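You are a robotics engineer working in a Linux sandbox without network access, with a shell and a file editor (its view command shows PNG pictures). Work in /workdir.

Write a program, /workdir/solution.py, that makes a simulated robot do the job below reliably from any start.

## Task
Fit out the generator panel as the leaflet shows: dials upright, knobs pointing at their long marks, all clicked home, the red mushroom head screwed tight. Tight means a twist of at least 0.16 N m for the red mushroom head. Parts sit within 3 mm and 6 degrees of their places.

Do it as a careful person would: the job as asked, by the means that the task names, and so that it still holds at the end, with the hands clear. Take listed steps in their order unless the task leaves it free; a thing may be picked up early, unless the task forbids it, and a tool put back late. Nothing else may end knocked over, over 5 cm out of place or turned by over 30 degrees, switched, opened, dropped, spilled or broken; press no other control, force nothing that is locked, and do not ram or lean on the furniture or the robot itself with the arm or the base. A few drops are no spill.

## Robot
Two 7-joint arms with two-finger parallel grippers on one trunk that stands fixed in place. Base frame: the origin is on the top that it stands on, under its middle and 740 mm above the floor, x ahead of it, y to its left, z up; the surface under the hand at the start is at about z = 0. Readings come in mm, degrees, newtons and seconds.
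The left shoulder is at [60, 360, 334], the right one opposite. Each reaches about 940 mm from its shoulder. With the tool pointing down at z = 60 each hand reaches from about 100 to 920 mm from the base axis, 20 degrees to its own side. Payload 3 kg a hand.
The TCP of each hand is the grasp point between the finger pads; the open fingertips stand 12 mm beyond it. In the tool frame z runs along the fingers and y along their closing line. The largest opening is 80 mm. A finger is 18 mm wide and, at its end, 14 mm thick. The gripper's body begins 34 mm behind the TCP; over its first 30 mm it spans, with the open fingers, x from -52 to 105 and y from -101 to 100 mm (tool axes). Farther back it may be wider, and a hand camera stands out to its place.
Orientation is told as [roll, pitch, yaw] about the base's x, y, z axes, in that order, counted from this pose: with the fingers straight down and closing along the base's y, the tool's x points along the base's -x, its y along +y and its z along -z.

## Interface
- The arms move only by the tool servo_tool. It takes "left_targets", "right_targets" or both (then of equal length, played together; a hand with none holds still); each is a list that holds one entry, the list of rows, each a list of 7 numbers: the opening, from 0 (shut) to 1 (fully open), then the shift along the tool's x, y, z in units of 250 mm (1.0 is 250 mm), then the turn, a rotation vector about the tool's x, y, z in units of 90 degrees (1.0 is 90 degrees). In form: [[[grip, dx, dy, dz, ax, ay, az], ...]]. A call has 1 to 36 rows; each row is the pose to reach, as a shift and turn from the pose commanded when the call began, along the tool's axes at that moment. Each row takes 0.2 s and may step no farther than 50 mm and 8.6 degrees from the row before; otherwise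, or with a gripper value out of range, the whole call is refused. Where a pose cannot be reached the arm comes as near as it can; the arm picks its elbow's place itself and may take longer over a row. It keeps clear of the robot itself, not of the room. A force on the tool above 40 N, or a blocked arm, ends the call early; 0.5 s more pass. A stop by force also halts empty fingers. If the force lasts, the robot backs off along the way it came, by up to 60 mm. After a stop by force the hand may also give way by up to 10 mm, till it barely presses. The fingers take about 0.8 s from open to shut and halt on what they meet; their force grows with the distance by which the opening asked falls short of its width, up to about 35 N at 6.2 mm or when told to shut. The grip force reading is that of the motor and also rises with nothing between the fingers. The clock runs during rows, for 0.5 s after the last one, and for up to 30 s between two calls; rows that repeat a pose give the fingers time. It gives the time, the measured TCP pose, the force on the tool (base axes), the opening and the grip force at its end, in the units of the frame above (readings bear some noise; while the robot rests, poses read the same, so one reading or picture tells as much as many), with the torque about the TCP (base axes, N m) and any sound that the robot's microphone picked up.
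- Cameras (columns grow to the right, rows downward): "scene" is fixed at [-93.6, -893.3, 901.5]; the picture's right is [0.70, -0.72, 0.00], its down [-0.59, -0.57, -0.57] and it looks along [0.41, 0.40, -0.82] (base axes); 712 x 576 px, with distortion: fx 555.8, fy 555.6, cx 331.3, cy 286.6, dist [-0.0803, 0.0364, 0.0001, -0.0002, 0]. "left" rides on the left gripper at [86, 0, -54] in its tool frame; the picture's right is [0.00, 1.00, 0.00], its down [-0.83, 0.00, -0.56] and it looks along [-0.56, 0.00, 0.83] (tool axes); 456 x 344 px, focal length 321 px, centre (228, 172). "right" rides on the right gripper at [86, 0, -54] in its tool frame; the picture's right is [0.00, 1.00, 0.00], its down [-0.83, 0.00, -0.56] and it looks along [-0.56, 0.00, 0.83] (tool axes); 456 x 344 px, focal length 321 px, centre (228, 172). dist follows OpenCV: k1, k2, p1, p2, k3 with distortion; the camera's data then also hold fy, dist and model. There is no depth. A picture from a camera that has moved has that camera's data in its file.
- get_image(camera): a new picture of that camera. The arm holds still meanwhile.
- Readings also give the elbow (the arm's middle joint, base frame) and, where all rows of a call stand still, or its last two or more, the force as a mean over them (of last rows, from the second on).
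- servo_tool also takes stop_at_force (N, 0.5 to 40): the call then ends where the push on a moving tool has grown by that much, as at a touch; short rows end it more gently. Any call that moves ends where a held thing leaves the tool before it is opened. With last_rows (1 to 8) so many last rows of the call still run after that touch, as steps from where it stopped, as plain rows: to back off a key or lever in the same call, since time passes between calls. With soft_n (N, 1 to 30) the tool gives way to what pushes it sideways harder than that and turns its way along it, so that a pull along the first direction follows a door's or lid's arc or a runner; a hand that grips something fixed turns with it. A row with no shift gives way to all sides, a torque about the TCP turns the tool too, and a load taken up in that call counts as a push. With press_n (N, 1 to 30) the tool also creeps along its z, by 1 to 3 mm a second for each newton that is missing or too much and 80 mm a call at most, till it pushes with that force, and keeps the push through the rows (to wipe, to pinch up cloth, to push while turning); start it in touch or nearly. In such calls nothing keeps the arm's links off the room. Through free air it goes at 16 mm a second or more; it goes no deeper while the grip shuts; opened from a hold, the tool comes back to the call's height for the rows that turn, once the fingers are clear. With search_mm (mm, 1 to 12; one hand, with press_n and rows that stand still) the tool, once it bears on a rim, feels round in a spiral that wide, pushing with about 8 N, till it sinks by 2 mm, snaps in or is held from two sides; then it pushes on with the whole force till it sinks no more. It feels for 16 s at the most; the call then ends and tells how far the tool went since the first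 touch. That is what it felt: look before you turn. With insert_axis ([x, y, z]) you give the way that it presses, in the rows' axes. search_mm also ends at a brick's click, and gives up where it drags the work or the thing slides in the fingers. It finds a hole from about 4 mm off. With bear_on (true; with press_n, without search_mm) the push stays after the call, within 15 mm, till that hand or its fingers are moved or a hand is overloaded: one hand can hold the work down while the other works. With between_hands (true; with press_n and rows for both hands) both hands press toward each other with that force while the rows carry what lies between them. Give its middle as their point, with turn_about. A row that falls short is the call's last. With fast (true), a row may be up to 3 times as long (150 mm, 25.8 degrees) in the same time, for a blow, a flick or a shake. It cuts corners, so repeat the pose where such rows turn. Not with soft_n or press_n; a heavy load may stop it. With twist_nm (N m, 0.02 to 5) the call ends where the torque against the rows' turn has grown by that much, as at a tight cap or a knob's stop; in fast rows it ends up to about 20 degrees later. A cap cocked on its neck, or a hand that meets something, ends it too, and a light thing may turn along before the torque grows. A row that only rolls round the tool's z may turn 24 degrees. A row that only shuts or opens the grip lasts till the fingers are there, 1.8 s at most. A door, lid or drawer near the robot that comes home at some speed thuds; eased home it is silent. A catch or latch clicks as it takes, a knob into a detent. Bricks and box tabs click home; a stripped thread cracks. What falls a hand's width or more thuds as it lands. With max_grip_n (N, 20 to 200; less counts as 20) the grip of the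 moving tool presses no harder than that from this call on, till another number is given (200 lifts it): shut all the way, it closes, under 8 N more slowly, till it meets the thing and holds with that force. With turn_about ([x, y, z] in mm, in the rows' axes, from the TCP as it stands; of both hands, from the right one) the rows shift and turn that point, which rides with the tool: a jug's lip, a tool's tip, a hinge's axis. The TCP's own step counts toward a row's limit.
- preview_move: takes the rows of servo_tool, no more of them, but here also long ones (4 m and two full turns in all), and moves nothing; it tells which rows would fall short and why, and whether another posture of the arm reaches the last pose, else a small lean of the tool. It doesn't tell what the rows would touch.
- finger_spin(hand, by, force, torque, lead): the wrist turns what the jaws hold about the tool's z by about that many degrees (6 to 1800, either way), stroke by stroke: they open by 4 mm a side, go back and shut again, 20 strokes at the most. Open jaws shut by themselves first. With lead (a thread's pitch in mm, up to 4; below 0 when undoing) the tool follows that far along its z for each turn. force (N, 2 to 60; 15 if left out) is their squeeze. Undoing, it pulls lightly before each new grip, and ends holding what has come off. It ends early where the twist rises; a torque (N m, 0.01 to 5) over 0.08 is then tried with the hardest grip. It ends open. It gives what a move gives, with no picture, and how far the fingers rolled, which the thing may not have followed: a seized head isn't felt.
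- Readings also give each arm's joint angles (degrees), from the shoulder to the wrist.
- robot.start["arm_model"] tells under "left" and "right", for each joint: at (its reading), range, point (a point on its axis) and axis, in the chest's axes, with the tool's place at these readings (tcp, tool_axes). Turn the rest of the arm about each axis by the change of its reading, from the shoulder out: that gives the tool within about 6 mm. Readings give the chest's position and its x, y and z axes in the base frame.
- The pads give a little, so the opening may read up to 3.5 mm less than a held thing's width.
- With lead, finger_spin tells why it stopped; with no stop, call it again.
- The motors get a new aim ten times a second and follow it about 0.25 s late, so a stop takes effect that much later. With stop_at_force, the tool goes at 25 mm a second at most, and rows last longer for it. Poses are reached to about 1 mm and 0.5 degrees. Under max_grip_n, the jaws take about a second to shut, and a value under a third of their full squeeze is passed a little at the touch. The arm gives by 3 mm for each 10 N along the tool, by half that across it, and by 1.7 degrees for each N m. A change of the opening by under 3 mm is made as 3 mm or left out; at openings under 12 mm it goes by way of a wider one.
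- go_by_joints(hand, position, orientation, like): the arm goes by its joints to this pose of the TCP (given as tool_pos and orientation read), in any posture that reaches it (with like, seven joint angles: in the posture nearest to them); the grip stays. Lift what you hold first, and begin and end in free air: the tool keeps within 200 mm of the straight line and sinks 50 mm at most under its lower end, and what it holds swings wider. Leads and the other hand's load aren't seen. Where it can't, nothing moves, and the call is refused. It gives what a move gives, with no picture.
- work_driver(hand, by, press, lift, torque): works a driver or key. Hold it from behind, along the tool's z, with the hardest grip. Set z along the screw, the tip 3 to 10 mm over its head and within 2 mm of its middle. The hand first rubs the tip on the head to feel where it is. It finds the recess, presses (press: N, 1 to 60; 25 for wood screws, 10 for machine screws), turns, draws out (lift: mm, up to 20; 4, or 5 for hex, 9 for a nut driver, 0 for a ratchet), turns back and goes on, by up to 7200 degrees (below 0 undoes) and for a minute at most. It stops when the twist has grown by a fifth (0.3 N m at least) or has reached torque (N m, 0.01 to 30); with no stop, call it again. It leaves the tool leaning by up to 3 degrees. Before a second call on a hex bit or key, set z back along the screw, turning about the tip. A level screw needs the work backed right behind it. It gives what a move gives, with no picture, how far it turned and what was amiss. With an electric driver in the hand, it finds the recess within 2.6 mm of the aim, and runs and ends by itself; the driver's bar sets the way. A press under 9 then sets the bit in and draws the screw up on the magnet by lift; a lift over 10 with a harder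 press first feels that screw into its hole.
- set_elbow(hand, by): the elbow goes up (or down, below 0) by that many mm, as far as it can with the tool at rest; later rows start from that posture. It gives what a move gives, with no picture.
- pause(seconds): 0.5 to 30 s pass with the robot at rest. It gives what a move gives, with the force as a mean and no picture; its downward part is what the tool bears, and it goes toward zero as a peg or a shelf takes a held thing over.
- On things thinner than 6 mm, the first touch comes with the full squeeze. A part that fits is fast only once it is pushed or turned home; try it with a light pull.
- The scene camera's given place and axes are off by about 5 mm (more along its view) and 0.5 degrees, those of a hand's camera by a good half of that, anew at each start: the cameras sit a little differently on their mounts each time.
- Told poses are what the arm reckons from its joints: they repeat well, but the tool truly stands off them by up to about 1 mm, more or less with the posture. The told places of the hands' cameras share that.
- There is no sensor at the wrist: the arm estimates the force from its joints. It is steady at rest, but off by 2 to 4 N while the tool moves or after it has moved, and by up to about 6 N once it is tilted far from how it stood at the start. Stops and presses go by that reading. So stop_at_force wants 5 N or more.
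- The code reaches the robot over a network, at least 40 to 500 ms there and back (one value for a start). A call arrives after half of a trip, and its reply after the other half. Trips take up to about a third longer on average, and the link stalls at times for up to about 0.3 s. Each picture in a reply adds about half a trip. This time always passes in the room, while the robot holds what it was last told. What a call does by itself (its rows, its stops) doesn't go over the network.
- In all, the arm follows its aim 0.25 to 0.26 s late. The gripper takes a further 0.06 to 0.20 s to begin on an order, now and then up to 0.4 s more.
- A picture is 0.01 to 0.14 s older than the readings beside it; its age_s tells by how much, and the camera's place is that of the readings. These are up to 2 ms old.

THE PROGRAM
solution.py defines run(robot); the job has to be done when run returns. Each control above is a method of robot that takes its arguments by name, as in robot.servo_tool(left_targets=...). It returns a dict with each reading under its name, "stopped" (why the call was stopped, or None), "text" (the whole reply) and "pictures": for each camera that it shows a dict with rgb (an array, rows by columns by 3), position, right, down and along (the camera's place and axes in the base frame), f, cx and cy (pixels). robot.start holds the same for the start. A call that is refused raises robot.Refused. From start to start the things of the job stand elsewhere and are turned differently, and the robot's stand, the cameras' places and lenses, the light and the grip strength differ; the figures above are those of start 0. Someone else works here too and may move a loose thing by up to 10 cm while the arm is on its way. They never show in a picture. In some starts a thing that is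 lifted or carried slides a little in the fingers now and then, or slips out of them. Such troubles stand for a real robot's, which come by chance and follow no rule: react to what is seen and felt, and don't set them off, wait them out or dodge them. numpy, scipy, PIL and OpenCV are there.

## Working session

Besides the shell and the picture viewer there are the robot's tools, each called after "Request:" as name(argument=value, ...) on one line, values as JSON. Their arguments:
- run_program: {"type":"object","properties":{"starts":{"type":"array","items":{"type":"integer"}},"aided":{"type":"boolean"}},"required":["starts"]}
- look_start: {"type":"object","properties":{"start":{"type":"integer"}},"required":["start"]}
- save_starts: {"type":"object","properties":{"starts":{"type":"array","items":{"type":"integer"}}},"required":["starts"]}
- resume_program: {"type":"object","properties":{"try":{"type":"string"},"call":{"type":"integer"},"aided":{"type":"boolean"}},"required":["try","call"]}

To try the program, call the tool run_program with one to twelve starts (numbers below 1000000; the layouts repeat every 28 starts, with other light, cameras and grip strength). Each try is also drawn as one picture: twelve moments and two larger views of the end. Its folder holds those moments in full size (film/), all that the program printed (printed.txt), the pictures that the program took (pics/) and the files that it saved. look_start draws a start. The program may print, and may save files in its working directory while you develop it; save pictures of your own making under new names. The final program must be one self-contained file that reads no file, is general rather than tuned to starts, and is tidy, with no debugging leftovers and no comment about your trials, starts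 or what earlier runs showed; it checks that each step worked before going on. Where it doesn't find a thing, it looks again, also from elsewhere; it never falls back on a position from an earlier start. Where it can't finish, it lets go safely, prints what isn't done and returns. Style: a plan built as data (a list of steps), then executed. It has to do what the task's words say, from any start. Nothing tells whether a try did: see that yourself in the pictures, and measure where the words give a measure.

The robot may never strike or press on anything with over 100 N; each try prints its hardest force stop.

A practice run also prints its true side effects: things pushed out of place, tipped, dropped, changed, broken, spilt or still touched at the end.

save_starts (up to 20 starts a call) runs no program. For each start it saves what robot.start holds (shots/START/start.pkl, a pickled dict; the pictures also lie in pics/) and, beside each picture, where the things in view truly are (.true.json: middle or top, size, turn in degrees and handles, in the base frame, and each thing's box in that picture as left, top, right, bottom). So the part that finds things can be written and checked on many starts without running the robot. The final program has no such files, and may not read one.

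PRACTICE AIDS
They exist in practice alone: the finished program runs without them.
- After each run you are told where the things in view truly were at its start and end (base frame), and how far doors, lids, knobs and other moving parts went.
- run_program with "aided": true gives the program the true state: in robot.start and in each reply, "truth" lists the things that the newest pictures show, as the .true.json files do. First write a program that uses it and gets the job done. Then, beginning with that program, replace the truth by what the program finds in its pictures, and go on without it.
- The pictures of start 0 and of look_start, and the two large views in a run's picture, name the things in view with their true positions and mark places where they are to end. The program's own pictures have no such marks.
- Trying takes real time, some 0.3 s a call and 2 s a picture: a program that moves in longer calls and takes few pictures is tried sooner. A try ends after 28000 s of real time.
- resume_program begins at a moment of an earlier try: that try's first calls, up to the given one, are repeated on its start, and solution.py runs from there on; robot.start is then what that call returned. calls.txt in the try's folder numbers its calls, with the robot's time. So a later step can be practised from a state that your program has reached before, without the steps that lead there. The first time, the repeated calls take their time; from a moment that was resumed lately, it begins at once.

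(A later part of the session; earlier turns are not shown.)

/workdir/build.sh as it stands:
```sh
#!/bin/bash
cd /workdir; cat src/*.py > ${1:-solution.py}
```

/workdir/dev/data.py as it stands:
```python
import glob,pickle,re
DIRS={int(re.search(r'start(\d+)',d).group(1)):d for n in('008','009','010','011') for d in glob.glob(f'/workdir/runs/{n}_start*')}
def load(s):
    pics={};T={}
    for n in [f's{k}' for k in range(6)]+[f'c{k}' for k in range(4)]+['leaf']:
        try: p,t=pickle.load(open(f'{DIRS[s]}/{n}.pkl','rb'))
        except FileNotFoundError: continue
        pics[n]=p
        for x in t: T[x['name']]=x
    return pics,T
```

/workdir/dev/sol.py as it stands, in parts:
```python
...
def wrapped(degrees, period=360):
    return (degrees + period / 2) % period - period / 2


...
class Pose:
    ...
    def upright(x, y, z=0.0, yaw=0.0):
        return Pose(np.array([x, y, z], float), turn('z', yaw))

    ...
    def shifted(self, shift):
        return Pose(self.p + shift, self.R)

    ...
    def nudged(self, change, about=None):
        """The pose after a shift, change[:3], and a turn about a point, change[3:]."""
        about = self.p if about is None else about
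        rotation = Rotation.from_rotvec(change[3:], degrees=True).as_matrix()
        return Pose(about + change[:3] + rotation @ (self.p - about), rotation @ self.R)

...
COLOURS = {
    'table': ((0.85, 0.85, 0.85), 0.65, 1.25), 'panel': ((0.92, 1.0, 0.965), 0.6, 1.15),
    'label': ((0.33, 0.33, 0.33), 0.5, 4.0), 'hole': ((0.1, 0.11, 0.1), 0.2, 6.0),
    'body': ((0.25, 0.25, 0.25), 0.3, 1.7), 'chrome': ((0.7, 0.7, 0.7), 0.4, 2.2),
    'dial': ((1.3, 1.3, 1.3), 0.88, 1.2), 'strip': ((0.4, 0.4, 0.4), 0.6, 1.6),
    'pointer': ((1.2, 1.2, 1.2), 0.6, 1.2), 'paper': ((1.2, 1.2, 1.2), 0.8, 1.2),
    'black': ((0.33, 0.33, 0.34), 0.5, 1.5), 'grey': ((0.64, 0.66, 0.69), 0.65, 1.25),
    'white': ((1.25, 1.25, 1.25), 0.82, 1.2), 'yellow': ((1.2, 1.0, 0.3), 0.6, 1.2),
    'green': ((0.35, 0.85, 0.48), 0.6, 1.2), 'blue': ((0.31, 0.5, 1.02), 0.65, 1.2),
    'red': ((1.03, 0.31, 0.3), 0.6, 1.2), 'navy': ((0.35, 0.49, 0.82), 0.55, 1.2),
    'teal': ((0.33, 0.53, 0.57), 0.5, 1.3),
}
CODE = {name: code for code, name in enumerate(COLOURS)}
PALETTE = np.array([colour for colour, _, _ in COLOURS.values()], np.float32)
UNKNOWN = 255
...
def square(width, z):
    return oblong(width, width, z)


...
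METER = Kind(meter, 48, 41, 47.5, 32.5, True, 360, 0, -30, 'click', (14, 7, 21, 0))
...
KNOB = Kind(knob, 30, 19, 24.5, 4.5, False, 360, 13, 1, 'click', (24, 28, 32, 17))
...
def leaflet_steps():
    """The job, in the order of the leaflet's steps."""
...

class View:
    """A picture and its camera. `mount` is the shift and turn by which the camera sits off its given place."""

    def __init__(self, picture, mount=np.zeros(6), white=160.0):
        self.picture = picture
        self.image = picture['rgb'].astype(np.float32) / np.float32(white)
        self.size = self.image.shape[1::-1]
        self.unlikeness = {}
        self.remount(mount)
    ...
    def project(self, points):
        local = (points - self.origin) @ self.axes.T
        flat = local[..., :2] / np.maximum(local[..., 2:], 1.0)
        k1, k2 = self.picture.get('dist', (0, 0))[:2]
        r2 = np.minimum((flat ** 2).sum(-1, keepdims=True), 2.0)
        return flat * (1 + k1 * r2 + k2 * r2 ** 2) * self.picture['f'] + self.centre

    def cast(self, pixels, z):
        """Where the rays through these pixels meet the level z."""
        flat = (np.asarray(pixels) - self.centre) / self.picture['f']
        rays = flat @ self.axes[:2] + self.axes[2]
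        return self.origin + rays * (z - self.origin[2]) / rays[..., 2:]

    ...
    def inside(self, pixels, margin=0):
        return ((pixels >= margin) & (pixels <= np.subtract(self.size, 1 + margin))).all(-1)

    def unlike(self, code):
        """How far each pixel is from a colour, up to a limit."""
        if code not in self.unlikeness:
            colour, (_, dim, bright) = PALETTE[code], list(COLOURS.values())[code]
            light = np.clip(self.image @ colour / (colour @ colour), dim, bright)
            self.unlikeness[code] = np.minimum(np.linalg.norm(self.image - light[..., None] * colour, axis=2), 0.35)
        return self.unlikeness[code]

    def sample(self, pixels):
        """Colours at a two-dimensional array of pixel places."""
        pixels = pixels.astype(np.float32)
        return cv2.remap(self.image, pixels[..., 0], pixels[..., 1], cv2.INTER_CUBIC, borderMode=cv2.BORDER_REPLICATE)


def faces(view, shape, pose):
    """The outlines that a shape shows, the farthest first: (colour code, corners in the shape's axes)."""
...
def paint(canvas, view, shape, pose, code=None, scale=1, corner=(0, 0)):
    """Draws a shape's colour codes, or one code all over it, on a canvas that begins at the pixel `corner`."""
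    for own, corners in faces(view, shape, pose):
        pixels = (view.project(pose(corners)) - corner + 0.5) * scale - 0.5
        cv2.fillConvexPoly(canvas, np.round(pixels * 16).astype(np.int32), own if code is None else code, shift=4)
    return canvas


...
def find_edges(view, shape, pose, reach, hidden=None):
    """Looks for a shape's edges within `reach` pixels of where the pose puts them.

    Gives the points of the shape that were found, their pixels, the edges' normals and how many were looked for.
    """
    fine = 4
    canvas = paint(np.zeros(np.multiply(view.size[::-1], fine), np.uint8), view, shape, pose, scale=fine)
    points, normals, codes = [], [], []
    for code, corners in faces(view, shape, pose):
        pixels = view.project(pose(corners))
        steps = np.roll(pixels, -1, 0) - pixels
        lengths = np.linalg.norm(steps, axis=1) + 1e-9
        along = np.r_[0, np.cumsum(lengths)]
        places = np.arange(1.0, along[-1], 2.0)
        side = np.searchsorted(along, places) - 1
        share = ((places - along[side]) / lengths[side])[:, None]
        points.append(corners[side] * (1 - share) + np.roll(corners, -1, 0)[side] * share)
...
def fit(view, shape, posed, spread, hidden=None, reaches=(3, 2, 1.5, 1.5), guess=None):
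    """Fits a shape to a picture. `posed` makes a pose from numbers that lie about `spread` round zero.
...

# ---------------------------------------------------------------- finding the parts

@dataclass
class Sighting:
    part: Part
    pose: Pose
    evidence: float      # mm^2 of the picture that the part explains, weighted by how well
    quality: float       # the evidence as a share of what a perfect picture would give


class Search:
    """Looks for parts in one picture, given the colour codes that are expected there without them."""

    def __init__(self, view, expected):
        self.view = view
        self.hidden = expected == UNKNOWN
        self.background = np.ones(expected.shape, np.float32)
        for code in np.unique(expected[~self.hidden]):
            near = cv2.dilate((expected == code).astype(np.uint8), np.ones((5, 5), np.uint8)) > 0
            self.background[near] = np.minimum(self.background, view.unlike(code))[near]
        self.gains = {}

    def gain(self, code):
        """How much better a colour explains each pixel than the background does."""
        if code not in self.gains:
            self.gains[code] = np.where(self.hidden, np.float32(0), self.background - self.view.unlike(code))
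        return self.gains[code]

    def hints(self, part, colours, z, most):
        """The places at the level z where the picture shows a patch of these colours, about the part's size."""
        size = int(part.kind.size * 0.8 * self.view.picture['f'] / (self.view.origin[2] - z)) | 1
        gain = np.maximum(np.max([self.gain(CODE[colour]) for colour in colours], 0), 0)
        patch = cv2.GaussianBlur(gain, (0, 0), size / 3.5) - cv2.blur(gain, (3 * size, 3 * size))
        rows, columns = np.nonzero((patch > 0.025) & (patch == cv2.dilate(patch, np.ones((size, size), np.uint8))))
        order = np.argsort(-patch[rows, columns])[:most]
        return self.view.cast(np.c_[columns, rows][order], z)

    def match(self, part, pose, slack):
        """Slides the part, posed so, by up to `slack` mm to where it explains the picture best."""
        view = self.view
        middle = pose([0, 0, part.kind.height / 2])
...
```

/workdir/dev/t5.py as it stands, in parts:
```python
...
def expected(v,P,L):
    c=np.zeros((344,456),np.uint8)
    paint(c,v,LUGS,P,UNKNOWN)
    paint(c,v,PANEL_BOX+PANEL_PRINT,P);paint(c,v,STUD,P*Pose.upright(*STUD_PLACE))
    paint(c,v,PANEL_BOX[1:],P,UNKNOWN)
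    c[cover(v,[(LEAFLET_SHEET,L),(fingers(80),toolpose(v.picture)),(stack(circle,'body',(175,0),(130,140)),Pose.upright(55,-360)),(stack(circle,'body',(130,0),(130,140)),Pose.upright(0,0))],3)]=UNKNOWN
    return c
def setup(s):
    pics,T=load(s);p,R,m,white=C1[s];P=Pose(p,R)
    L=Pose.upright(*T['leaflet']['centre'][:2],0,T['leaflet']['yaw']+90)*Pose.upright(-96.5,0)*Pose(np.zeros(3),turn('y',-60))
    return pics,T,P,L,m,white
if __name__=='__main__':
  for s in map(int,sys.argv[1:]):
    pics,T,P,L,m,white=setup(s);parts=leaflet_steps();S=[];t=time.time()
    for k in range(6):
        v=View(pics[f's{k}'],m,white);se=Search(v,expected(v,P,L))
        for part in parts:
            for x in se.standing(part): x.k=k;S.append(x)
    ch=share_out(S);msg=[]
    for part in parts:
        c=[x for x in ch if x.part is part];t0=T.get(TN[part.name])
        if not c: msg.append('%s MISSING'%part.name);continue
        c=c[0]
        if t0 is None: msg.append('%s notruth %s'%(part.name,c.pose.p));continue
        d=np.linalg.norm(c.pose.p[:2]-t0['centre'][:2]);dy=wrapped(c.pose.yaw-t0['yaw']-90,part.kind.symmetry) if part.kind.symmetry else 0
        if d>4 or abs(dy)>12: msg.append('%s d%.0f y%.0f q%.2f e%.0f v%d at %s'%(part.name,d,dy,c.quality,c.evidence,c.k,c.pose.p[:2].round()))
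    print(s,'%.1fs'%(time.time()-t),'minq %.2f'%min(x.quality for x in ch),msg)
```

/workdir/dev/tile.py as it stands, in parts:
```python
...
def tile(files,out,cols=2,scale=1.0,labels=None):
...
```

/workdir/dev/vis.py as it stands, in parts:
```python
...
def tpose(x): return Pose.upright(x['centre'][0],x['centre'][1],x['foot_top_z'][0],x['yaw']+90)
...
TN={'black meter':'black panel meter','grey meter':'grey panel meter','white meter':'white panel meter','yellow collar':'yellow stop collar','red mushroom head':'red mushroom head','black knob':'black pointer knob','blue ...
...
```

View /workdir/view/a.png

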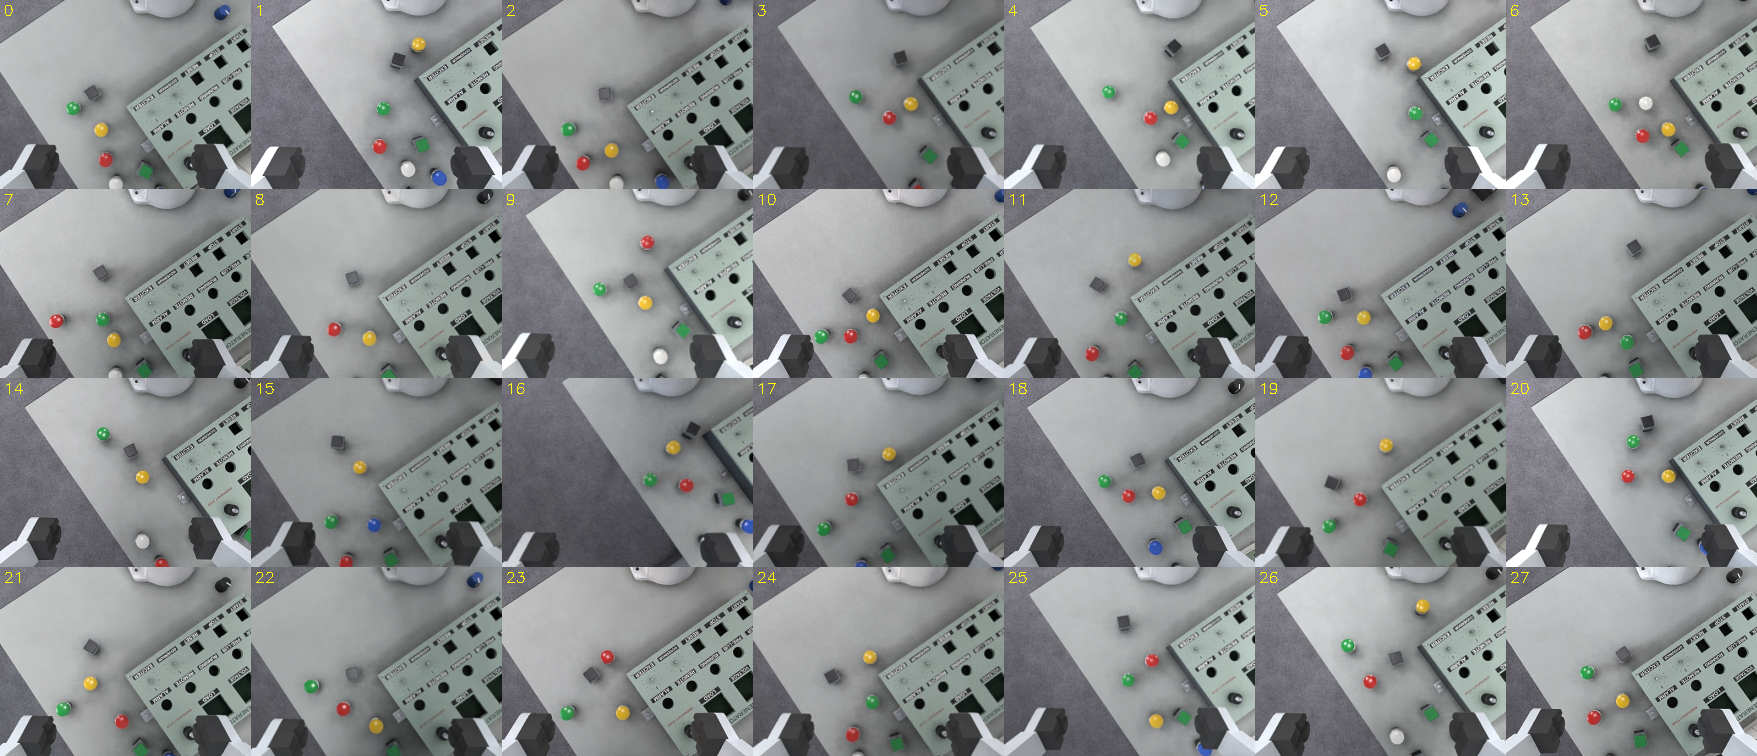

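```bash
cd /workdir; python3 - <<'E'
s=open('src/35_find.py').read()
i=s.index('# ---------------------------------------------------------------- finding the parts')
s=s[:i]+'''# ---------------------------------------------------------------- finding the parts

@dataclass
class Sighting:
    part: Part
    pose: Pose
    evidence: float      # mm^2 of the picture that the part explains, weighted by how well
    seen: float = 0.0    # the share of the part that is in sight


def disc(width):
    return cv2.getStructuringElement(cv2.MORPH_ELLIPSE, (int(width) | 1,) * 2)


class Search:
    """Looks for parts in one picture, given the colour codes that are expected there without them."""

    def __init__(self, view, expected):
        self.view = view
        self.gains = {}
        self.scale = view.picture['f'] / max(view.origin[2], 150)
        self.clutter = self.find_clutter(expected == CODE['table'])
        self.hidden = (expected == UNKNOWN) | self.clutter
        table = (expected == CODE['table']) & ~self.clutter
        self.background = unlikeness(view.image, self.local_colour(table), 0.75, 1.08)
        self.bare = table & (self.background < 0.06)
        self.background[cv2.dilate(table.astype(np.uint8), disc(5)) == 0] = 1
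        for code in set(np.unique(expected)) - {CODE['table'], UNKNOWN}:
            near = cv2.dilate((expected == code).astype(np.uint8), disc(5)) > 0
            self.background[near] = np.minimum(self.background, view.unlike(code))[near]

    def find_clutter(self, open_ground):
        """The pixels of things that are neither the table nor small enough to be a part."""
        image = self.view.image
        strange = (np.ptp(image, axis=2) > 0.1) & open_ground
        strange = cv2.morphologyEx(strange.astype(np.uint8), cv2.MORPH_OPEN, disc(3))
        solid = cv2.morphologyEx(strange, cv2.MORPH_CLOSE, disc(12 * self.scale))
        large = cv2.erode(solid, disc(65 * self.scale), borderValue=0)
        clutter = np.zeros_like(solid)
        for outline in cv2.findContours(solid, cv2.RETR_EXTERNAL, cv2.CHAIN_APPROX_SIMPLE)[0]:
            patch = cv2.drawContours(np.zeros_like(solid), [outline], 0, 1, -1)
            if (patch & large).any():
                clutter |= patch
        return clutter > 0

    def local_colour(self, table):
        """The table's colour at each pixel, with what stands on it smoothed away."""
        small = cv2.resize(self.view.image, None, fx=0.25, fy=0.25, interpolation=cv2.INTER_AREA)
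        weight = cv2.resize(table.astype(np.float32), small.shape[1::-1], interpolation=cv2.INTER_AREA) > 0.99
        weight &= (np.ptp(small, axis=2) < 0.1) & (small[..., 1] > 0.42)
        shown = weight
        for width in (60, 35, 22):
            blur = cv2.GaussianBlur(np.dstack([small, np.ones_like(weight)]) * weight[..., None], (0, 0),
                                    width * self.scale / 4)
            colour = (blur[..., :3] + 1e-5 * PALETTE[CODE['table']]) / (blur[..., 3:] + 1e-5)
            weight = shown & (abs(small[..., 1] / colour[..., 1] - 1) < 0.22)
        return cv2.resize(colour, self.view.size)

    def gain(self, code):
        """How much better a colour explains each pixel than the background does."""
        if code not in self.gains:
            self.gains[code] = np.where(self.hidden, np.float32(0), self.background - self.view.unlike(code))
        return self.gains[code]

    def hints(self, part, colours, z, most):
        """The places at the level z where the picture shows a patch of these colours, about the part's size."""
        size = int(part.kind.size * 0.8 * self.view.picture['f'] / (self.view.origin[2] - z)) | 1
        gain = np.maximum(np.max([self.gain(CODE[colour]) for colour in colours], 0), 0)
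        patch = cv2.GaussianBlur(gain, (0, 0), size / 3.5) - cv2.blur(gain, (3 * size, 3 * size))
        rows, columns = np.nonzero((patch > 0.015) & (patch == cv2.dilate(patch, np.ones((size, size), np.uint8))))
        order = np.argsort(-patch[rows, columns])[:most]
        return self.view.cast(np.c_[columns, rows][order], z)

    def match(self, part, pose, slack):
        """Slides the part, posed so, by up to `slack` mm to where it explains the picture best."""
        view = self.view
        middle = pose([0, 0, part.kind.height / 2])
        scale = view.picture['f'] / np.linalg.norm(middle - view.origin)
        pad, rim = int(slack * scale) + 1, int(3 * scale) + 1
        pixels = view.project(pose(np.vstack([np.vstack(piece[1:]) for piece in part.shape])))
        corner = np.floor(pixels.min(0)).astype(int) - rim
        size = np.ceil(pixels.max(0)).astype(int) + rim + 1 - corner
        if not view.inside(view.project(middle)) or size.max() > 300:
            return Sighting(part, pose, 0.0)
        codes = paint(np.zeros(size[::-1], np.uint8), view, part.shape, pose, corner=corner)
        around = cv2.dilate(codes, np.ones((2 * rim + 1,) * 2, np.uint8)) > 0

        def window(image, margin):
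            shift = np.float32([[1, 0, margin - corner[0]], [0, 1, margin - corner[1]]])
            return cv2.warpAffine(image, shift, tuple(map(int, size + 2 * margin)), flags=cv2.INTER_NEAREST)

        total = 0
        for code in np.unique(codes[around]):
            gain = self.gain(code) if code else -np.maximum(self.gain(CODE[part.colour]), 0)
            region = ((codes == code) & around).astype(np.float32)
            total = total + cv2.matchTemplate(window(gain, pad), region, cv2.TM_CCORR)
        _, best, _, place = cv2.minMaxLoc(total)
        moved = view.cast(view.project(middle) + place - pad, middle[2])
        seen = window((~self.hidden).astype(np.uint8), 0)[codes > 0].mean()
        return Sighting(part, pose.shifted(moved - middle), best / scale ** 2, seen)

    def standing(self, part, z=0.0):
        """Sightings of a part that stands upright at the level z."""
        kind = part.kind
        colours = ('dial',) if kind is METER else (part.colour,)
        sightings = []
        for x, y, _ in self.hints(part, colours, z + kind.height, most=6):
            yaws = np.arange(0, kind.symmetry, 15) if kind.square else [0]
            best = max((self.match(part, Pose.upright(x, y, z, yaw), 12) for yaw in yaws), key=evidence_of)
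            if best.evidence > 0.03 * kind.size ** 2:
                yaws = np.arange(0, 360, 10) if kind is KNOB else best.pose.yaw + np.array([-5, 0, 5]) * kind.square
                sightings.append(max((self.match(part, Pose.upright(*best.pose.p, yaw), 2) for yaw in set(yaws)),
                                     key=evidence_of))
        return sightings


def evidence_of(sighting):
    return sighting.evidence


def weighed(sighting, searches):
    """The sighting with the evidence of all the pictures that show its place."""
    matches = [search.match(sighting.part, sighting.pose, 2) for search in searches]
    matches = [match for match in matches if match.seen > 0.6] or [Sighting(sighting.part, sighting.pose, 0.0)]
    return Sighting(sighting.part, sighting.pose, np.mean([match.evidence for match in matches]), sighting.seen)


def share_out(sightings):
    """Gives each part its best sighting, and each place to the part that explains it best."""
    chosen = []
    for sighting in sorted(sightings, key=evidence_of, reverse=True):
        clash = any(other.part is sighting.part or np.linalg.norm(other.pose.p - sighting.pose.p)
                    < (other.part.kind.size + sighting.part.kind.size) * 0.5 for other in chosen)
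        if not clash:
            chosen.append(sighting)
    return chosen
'''
open('src/35_find.py','w').write(s)
s=open('src/30_vision.py').read()
s=s.replace('''        """How far each pixel is from a colour, up to a limit."""
        if code not in self.unlikeness:
            colour, (_, dim, bright) = PALETTE[code], list(COLOURS.values())[code]
            light = np.clip(self.image @ colour / (colour @ colour), dim, bright)
            self.unlikeness[code] = np.minimum(np.linalg.norm(self.image - light[..., None] * colour, axis=2), 0.35)
''','''        if code not in self.unlikeness:
            self.unlikeness[code] = unlikeness(self.image, PALETTE[code], *list(COLOURS.values())[code][1:])
''')
s=s.replace('''class View:''','''def unlikeness(image, colour, dim, bright):
    """How far each pixel is from a colour in any light from dim to bright, up to a limit."""
    light = np.clip((image * colour).sum(-1) / (colour * colour).sum(-1), dim, bright)
    return np.minimum(np.linalg.norm(image - light[..., None] * colour, axis=2), 0.35)


class View:''')
open('src/30_vision.py','w').write(s)
s=open('dev/t5.py').read()
i=s.index("if __name__")
s=s[:i]+'''if __name__=='__main__':
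  for s in map(int,sys.argv[1:]):
    pics,T,P,L,m,white=setup(s);parts=leaflet_steps();S=[];t=time.time();SE=[]
    for k in range(6):
        v=View(pics[f's{k}'],m,white);se=Search(v,expected(v,P,L));SE.append(se)
        for part in parts: S+=se.standing(part)
    S=[weighed(x,SE) for x in S]
    ch=share_out(S);msg=[];mar=[]
    for part in parts:
        c=[x for x in ch if x.part is part];t0=T.get(TN[part.name])
        if not c: msg.append('%s MISSING'%part.name);continue
        c=c[0]
        if t0 is None: msg.append('%s notruth %s'%(part.name,c.pose.p));continue
        d=np.linalg.norm(c.pose.p[:2]-t0['centre'][:2]);dy=wrapped(c.pose.yaw-t0['yaw']-90,part.kind.symmetry) if part.kind.symmetry else 0
        if d>4 or abs(dy)>12: msg.append('%s d%.0f y%.0f e%.0f at %s'%(part.name,d,dy,c.evidence,c.pose.p[:2].round()))
        riv=[x for x in S if x.part is not part and np.linalg.norm(x.pose.p-c.pose.p)<15]
        if riv: r=max(riv,key=evidence_of);mar.append((round(r.evidence/c.evidence,2),part.name,'as',r.part.name))
        riv=[x for x in S if x.part is part and all(np.linalg.norm(x.pose.p-o.pose.p)>(o.part.kind.size+part.kind.size)/2 for o in ch)]
        if riv: r=max(riv,key=evidence_of);mar.append((round(r.evidence/c.evidence,2),part.name,'at',r.pose.p[:2].round()))
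    w=min(ch,key=lambda x:x.evidence/x.part.kind.size**2)
    print(s,'%.1fs'%(time.time()-t),'min %.2f'%(w.evidence/w.part.kind.size**2),w.part.name,msg,[' '.join(map(str,x)) for x in sorted(mar,key=lambda x:-x[0])[:3]])
'''
open('dev/t5.py','w').write(s)
E
./build.sh dev/sol.py; cd dev; (python3 t5.py $(seq 0 13) > /tmp/a.txt &  python3 t5.py $(seq 14 27) > /tmp/b.txt; wait); cat /tmp/a.txt /tmp/b.txt
```

```text
0 8.6s min 0.17 green lamp ['black button d327 y-13 e210 at [ 443. -465.]'] ['0.85 black meter as grey meter', '0.83 green lamp as green button', '0.83 red lamp as red button']
1 7.3s min 0.18 red button [] ['0.86 black meter as grey meter', '0.83 white lamp at [ -18. -671.]', '0.81 red button as red lamp']
2 8.0s min 0.20 yellow lamp [] ['0.97 black button at [  61. -795.]', '0.88 black meter as grey meter', '0.82 red lamp as red button']
3 6.9s min 0.14 green lamp [] ['0.98 green lamp as green button', '0.9 red lamp as red button', '0.82 black meter as grey meter']
4 7.7s min 0.21 green lamp [] ['0.86 black meter as grey meter', '0.84 red lamp as red button', '0.77 green button as green lamp']
5 7.6s min 0.19 yellow lamp [] ['0.92 red lamp as red button', '0.9 black meter as grey meter', '0.9 green lamp as green button']
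6 8.0s min 0.21 red button [] ['0.89 red button as red lamp', '0.87 red lamp as red button', '0.84 black meter as grey meter']
7 8.6s min 0.18 green button [] ['0.89 black button at [  87. -801.]', '0.84 green lamp as green button', '0.8 white meter as grey meter']
8 7.0s min 0.16 green button ['black button d207 y31 e267 at [  62. -798.]'] ['0.94 green lamp as green button', '0.9 green button at [ 169. -622.]', '0.86 blue lamp as blue knob']
9 8.6s min 0.12 green lamp [] ['0.87 red button as red lamp', '0.85 black meter as grey meter', '0.76 green button as green lamp']
10 10.0s min 0.19 black button [] ['1.08 black button as black knob', '0.85 black meter as grey meter', '0.77 red lamp as red button']
11 7.8s min 0.20 blue lamp [] ['0.92 green lamp as green button', '0.84 blue lamp as blue knob', '0.82 red lamp as red button']
12 8.8s min 0.18 green button [] ['0.94 black button at [ 124. -795.]', '0.88 black button as black knob', '0.82 black meter as grey meter']
13 9.6s min 0.20 green lamp [] ['0.9 green lamp as green button', '0.86 red lamp as red button', '0.85 white meter as grey meter']
14 7.9s min 0.20 grey meter [] ['0.93 white lamp at [ -19. -669.]', '0.9 black button at [ 509. -701.]', '0.85 black meter as grey meter']
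15 6.7s min 0.16 green button [] ['0.97 green lamp as green button', '0.92 red lamp as red button', '0.85 white meter as grey meter']
16 8.0s min 0.19 yellow collar [] ['0.96 black meter as grey meter', '0.82 green lamp as green button', '0.79 red lamp as red button']
17 7.7s min 0.17 blue lamp ['green button d196 y-29 e136 at [ 170. -617.]', 'black button d230 y42 e340 at [ 154. -845.]'] ['1.97 green button as black button', '0.9 green button at [ 359. -663.]', '0.86 green lamp as green button']
18 7.8s min 0.19 green lamp [] ['0.82 green lamp as green button', '0.81 black meter as grey meter', '0.81 black button at [ 507. -702.]']
19 7.3s min 0.17 green button [] ['0.91 red lamp as red button', '0.89 black meter as grey meter', '0.87 green lamp as green button']
20 8.0s min 0.19 green lamp [] ['0.89 black meter as grey meter', '0.86 black button at [ 509. -701.]', '0.73 red button as red lamp']
21 7.4s min 0.17 green button [] ['0.85 red lamp as red button', '0.83 black meter as grey meter', '0.8 red button as red lamp']
22 6.6s min 0.09 green button ['black button d208 y34 e124 at [  63. -795.]'] ['0.92 red lamp as red button', '0.86 green lamp as green button', '0.84 blue lamp as blue knob']
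23 7.4s min 0.17 black button [] ['0.94 black button at [ 142. -796.]', '0.9 black button as black knob', '0.82 black meter as grey meter']
24 8.0s min 0.08 green lamp ['green lamp d97 y0 e65 at [ 368. -648.]', 'green button d96 y6 e175 at [ 272. -642.]'] ['1.6 green lamp as black knob', '0.95 green button as green lamp', '0.89 black button as black knob']
25 7.6s min 0.21 blue knob [] ['0.89 red lamp as red button', '0.86 black meter as grey meter', '0.86 green lamp as green button']
26 7.6s min 0.14 red button [] ['0.92 red button as black knob', '0.89 black meter as grey meter', '0.81 white lamp at [ -16. -670.]']
27 9.0s min 0.19 green button [] ['0.82 black meter as grey meter', '0.77 green lamp as green button', '0.76 blue lamp as blue knob']
```

```bash
cd /workdir/dev; cat > t8.py <<'E'
from t5 import *
ims=[]
for name in ['green lamp','green button','black button','white lamp']:
  for s in [0,3,8,9,15,17,22,24,26,10]:
    pics,T,P,L,m,white=setup(s)
    for k in range(6):
        v=View(pics[f's{k}'],m,white);u=v.project(np.array(T[TN[name]]['centre']))
        if v.inside(u,25) and u[1]<290 and expected(v,P,L)[int(u[1]),int(u[0])]==0: 
            im=(np.clip(v.image*170,0,255)[...,::-1]).astype(np.uint8)
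            ims.append(cv2.getRectSubPix(im,(56,56),tuple(map(float,u))));break
    else: ims.append(np.zeros((56,56,3),np.uint8))
tile(ims,'../view/a.png',10,2.8)
E
python3 t8.py
```

```text
(no output)
```

View /workdir/view/a.png

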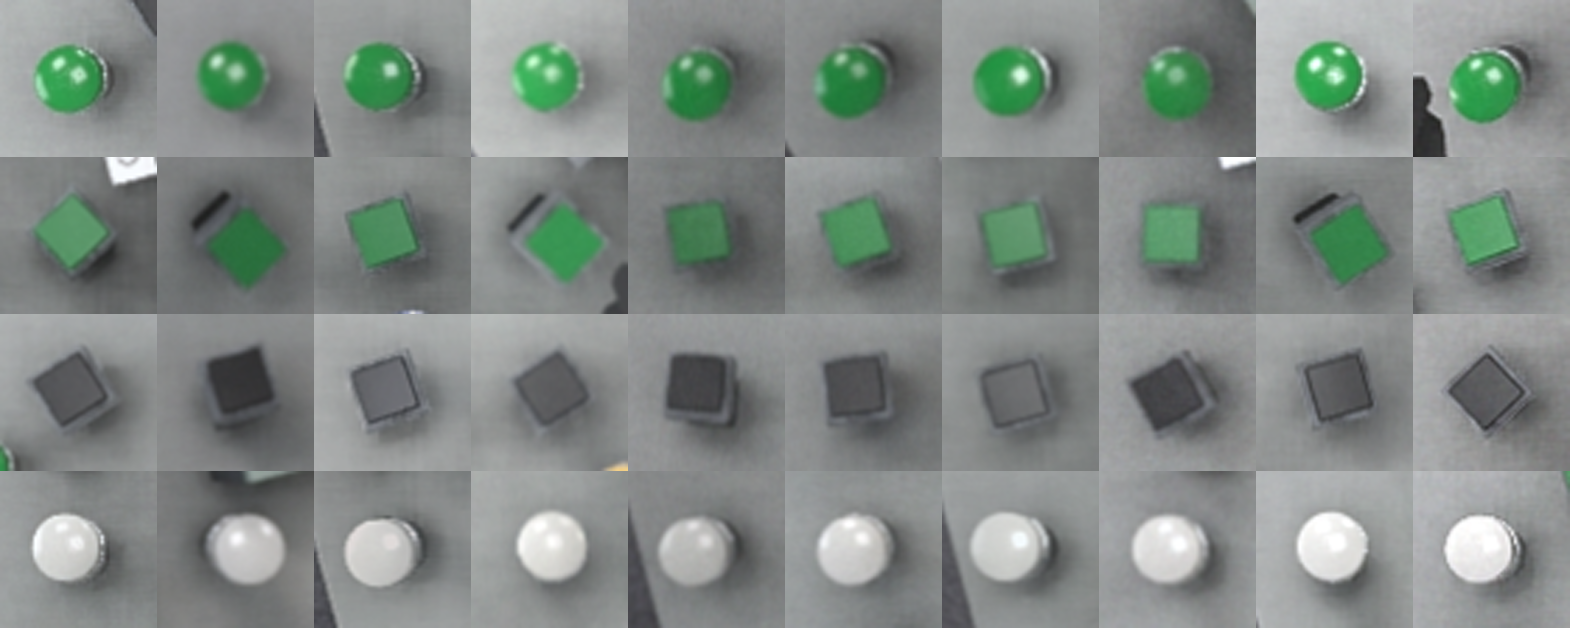

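```bash
cd /workdir; python3 - <<'E'
s=open('src/35_find.py').read()
i=s.index('    def local_colour');j=s.index('    def gain(')
s=s[:i]+'''    def local_colour(self, table):
        """The table's colour at each pixel, with what stands on it smoothed away."""
        small = cv2.resize(self.view.image, None, fx=0.25, fy=0.25, interpolation=cv2.INTER_AREA)
        shown = cv2.resize(table.astype(np.float32), small.shape[1::-1], interpolation=cv2.INTER_AREA) > 0.99
        shown &= (np.ptp(small, axis=2) < 0.1) & (small[..., 1] > 0.3)
        blur = cv2.GaussianBlur(np.dstack([small, shown]) * shown[..., None], (0, 0), 6 * self.scale)
        around = (blur[..., :3] + 1e-5 * PALETTE[CODE['table']]) / (blur[..., 3:] + 1e-5)
        filled = np.clip(np.where(shown[..., None], small, around) * 160, 0, 255).astype(np.uint8)
        return cv2.resize(cv2.medianBlur(filled, int(22 * self.scale) | 1).astype(np.float32) / 160, self.view.size)

'''+s[j:]
s=s.replace('''            gain = self.gain(code) if code else -np.maximum(self.gain(CODE[part.colour]), 0)
            region = ((codes == code) & around).astype(np.float32)
            total = total + cv2.matchTemplate(window(gain, pad), region, cv2.TM_CCORR)
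''','''            gain = window(self.gain(code), pad) if code else np.float32(0)
            gain = gain - np.maximum(own - np.maximum(gain, 0), 0)
            total = total + cv2.matchTemplate(gain, ((codes == code) & around).astype(np.float32), cv2.TM_CCORR)
''').replace('''        total = 0
        for code in np.unique(codes[around])''','''        total, own = 0, window(self.gain(CODE[part.colour]), pad)
        for code in np.unique(codes[around])''')
s=s.replace('''                sightings.append(max((self.match(part, Pose.upright(*best.pose.p, yaw), 2) for yaw in set(yaws)),
                                     key=evidence_of))
        return sightings
''','''                best = max((self.match(part, Pose.upright(*best.pose.p, yaw), 2) for yaw in set(yaws)), key=evidence_of)
                sightings.append(self.refined(best))
        return sightings

    def refined(self, sighting):
        """The sighting after a fit of its edges; the fewer of them are found, the less it counts."""
        def posed(numbers):
            return sighting.pose.nudged(np.r_[numbers[:2], 0, 0, 0, numbers[2]])

        spread = (3, 3, 8 if sighting.part.kind.symmetry else 0.01)
        numbers, share = fit(self.view, sighting.part.shape, posed, spread, self.hidden, reaches=(2, 1.5))
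        return Sighting(sighting.part, posed(numbers), sighting.evidence * share, sighting.seen)
''')
s=s.replace('''    matches = [match for match in matches if match.seen > 0.6] or [Sighting(sighting.part, sighting.pose, 0.0)]
    return Sighting(sighting.part, sighting.pose, np.mean([match.evidence for match in matches]), sighting.seen)
''','''    matches = [search.refined(match) for search, match in zip(searches, matches) if match.seen > 0.6]
    return Sighting(sighting.part, sighting.pose, np.mean([match.evidence for match in matches] or [0]), sighting.seen)
''')
s=s.replace("best.evidence > 0.03 * kind.size ** 2","best.evidence > 0.02 * kind.size ** 2")
open('src/35_find.py','w').write(s)
s=open('src/30_vision.py').read()
s=s.replace('''    light = np.clip((image * colour).sum(-1) / (colour * colour).sum(-1), dim, bright)
    return np.minimum(np.linalg.norm(image - light[..., None] * colour, axis=2), 0.35)
''','''    light = np.clip((image * colour).sum(-1) / (colour * colour).sum(-1), dim, bright)
    rest = image - light[..., None] * colour
    if np.ptp(colour) > 0.2:
        hue = colour - colour.mean()
        rest = image - np.clip(image @ hue / (hue @ hue), dim, bright)[..., None] * colour
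        rest -= np.clip(rest.mean(-1, keepdims=True), -0.2, 0.4)
    return np.minimum(np.linalg.norm(rest, axis=2), 0.25)
''')
open('src/30_vision.py','w').write(s)
s=open('src/20_shapes.py').read()
s=s.replace("((1.2, 1.0, 0.3), 0.6, 1.2)","((1.2, 1.0, 0.3), 0.45, 1.3)").replace("((0.35, 0.85, 0.48), 0.6, 1.2)","((0.35, 0.85, 0.48), 0.45, 1.4)").replace("((0.31, 0.5, 1.02), 0.65, 1.2)","((0.31, 0.5, 1.02), 0.5, 1.3)").replace("((1.03, 0.31, 0.3), 0.6, 1.2)","((1.03, 0.31, 0.3), 0.45, 1.3)").replace("((0.35, 0.49, 0.82), 0.55, 1.2)","((0.35, 0.49, 0.82), 0.5, 1.3)").replace("((0.33, 0.33, 0.34), 0.5, 1.5)","((0.33, 0.33, 0.34), 0.5, 1.65)")
s=s.replace("    'teal': ((0.33, 0.53, 0.57), 0.5, 1.3),\n","")
open('src/20_shapes.py','w').write(s)
s=open('src/30_vision.py').read()
s=s.replace("    if np.ptp(colour) > 0.2:","    if colour.ndim == 1 and np.ptp(colour) > 0.2:")
s=s.replace('''    fine = 4
    canvas = paint(np.zeros(np.multiply(view.size[::-1], fine), np.uint8), view, shape, pose, scale=fine)
    points, normals, codes = [], [], []
    for code, corners in faces(view, shape, pose):''','''    fine = 4
    canvas = paint(np.zeros(np.multiply(view.size[::-1], fine), np.uint8), view, shape, pose, scale=fine)
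    points, normals, codes = [], [], []
    for code, corners in faces(view, shape, pose):''')
open('src/30_vision.py','w').write(s)
E
./build.sh dev/sol.py; cd dev; export OMP_NUM_THREADS=1; (python3 t5.py $(seq 0 13) > /tmp/a.txt &  python3 t5.py $(seq 14 27) > /tmp/b.txt; wait); cat /tmp/a.txt /tmp/b.txt
```

```text
0 12.7s min 0.12 yellow collar [] ['0.78 black meter as grey meter', '0.58 white meter as grey meter', '0.55 green button as green lamp']
1 11.9s min 0.12 grey meter [] ['0.81 black meter as grey meter', '0.63 grey meter as white meter', '0.54 green button as green lamp']
2 12.2s min 0.13 yellow collar [] ['0.79 black meter as grey meter', '0.71 black button as green button', '0.5 white meter as grey meter']
3 10.5s min 0.13 yellow collar [] ['0.69 black meter as grey meter', '0.51 black button as green button', '0.46 green button as green lamp']
4 13.1s min 0.13 yellow collar [] ['0.78 black meter as grey meter', '0.65 black button as green button', '0.54 white meter as grey meter']
5 11.0s min 0.14 yellow lamp [] ['0.94 black meter as grey meter', '0.52 black button as green button', '0.51 green button as green lamp']
6 9.7s min 0.14 grey meter [] ['0.76 black meter as grey meter', '0.58 red button as red lamp', '0.57 white meter as grey meter']
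7 14.1s min 0.11 white lamp [] ['0.85 white meter as grey meter', '0.66 black button as green button', '0.55 green button as green lamp']
8 11.5s min 0.14 yellow collar [] ['0.72 blue lamp as blue knob', '0.71 black button as green button', '0.62 black meter as grey meter']
9 12.6s min 0.11 grey meter [] ['0.79 black meter as grey meter', '0.67 black button as green button', '0.63 grey meter as white meter']
10 15.6s min 0.12 black button [] ['0.79 black button as black knob', '0.76 black meter as grey meter', '0.6 blue lamp as blue knob']
11 12.8s min 0.11 black button [] ['0.76 black button as black knob', '0.63 white meter as grey meter', '0.61 blue lamp as blue knob']
12 11.7s min 0.14 yellow collar [] ['0.67 black meter as grey meter', '0.63 white meter as grey meter', '0.59 green button as green lamp']
13 14.4s min 0.14 yellow collar [] ['0.75 white meter as grey meter', '0.64 blue lamp as blue knob', '0.61 black meter as grey meter']
14 12.3s min 0.13 grey meter [] ['0.73 black meter as grey meter', '0.72 white meter as grey meter', '0.58 green button as green lamp']
15 11.7s min 0.12 white meter [] ['0.78 white meter as grey meter', '0.68 grey meter as black meter', '0.63 black button as green button']
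16 12.5s min 0.15 yellow lamp [] ['0.98 black meter as grey meter', '0.51 white meter as grey meter', '0.51 black button as green button']
17 11.4s min 0.13 white meter [] ['0.85 white meter as grey meter', '0.65 black button as green button', '0.63 green button as green lamp']
18 12.6s min 0.14 grey meter [] ['0.77 black meter as grey meter', '0.65 black button as green button', '0.58 green button as green lamp']
19 12.8s min 0.13 green button [] ['0.78 black meter as grey meter', '0.68 white meter as grey meter', '0.68 blue lamp as blue knob']
20 10.4s min 0.12 grey meter [] ['0.85 black meter as grey meter', '0.62 grey meter as white meter', '0.5 white meter as grey meter']
21 13.1s min 0.14 yellow collar [] ['0.78 black meter as grey meter', '0.77 black button as green button', '0.6 white meter as grey meter']
22 11.6s min 0.08 black button [] ['0.8 blue lamp as blue knob', '0.75 black button as black knob', '0.66 black meter as grey meter']
23 10.5s min 0.08 black button [] ['0.66 black meter as grey meter', '0.66 white meter as grey meter', '0.61 black button as green button']
24 12.0s min 0.13 black button [] ['0.72 black button as green button', '0.7 black meter as grey meter', '0.65 white meter as grey meter']
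25 12.2s min 0.13 grey meter [] ['0.8 black meter as grey meter', '0.62 black button as green button', '0.61 grey meter as white meter']
26 11.5s min 0.15 red button [] ['0.91 black meter as grey meter', '0.6 black button as green button', '0.51 white meter as grey meter']
27 14.7s min 0.14 yellow collar [] ['0.75 black meter as grey meter', '0.71 blue lamp as blue knob', '0.56 white meter as grey meter']
```

```bash
cd /workdir/dev; cat > t9.py <<'E'
from t5 import *
R={}
for s in range(28):
    pics,T,P,L,m,white=setup(s)
    for k in range(2,6):
        v=View(pics[f's{k}'],m,white);ex=expected(v,P,L)
        for part in leaflet_steps()[:3]:
            if TN[part.name] not in T: continue
            p0=tpose(T[TN[part.name]]);u=v.project(p0(square(48,41)))
            if not v.inside(u,3).all() or ex[u[:,1].astype(int),u[:,0].astype(int)].any(): continue
            f=lambda n:p0.nudged(np.r_[n[:2],0,0,0,n[2]])
            n,sh=fit(v,part.shape,f,(3,3,8),ex==UNKNOWN);p=f(n)
            t=np.linspace(-18,18,12)
            rim=np.array([[a,b,40.5] for x in t for a,b in((x,22),(x,-22),(22,x),(-22,x))]);dial=np.array([[a,b,41] for a in t[4:] for b in t])
            r=np.median(v.sample(v.project(p(rim))[None])[0],0);d=np.median(v.sample(v.project(p(dial))[None])[0],0)
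            R.setdefault(part.name,[]).append([r[1],d[1],r[1]/d[1],sh])
for k,a in R.items(): print(k,len(a));print(np.percentile(a,[0,5,50,95,100],axis=0).T)
E
python3 t9.py
```

```text
black meter 47
[[0.17 0.26 0.32 0.4  0.48]
 [1.01 1.04 1.26 1.46 1.55]
 [0.17 0.21 0.25 0.31 0.32]
 [0.68 0.77 0.87 0.98 0.99]]
white meter 52
[[0.96 1.07 1.21 1.43 1.47]
 [1.01 1.12 1.28 1.49 1.54]
 [0.88 0.92 0.95 0.97 0.98]
 [0.84 0.89 0.97 0.99 1.  ]]
grey meter 32
[[0.64 0.67 0.74 0.84 0.85]
 [1.12 1.17 1.3  1.46 1.48]
 [0.56 0.56 0.58 0.6  0.61]
 [0.69 0.74 0.86 0.95 0.96]]
```

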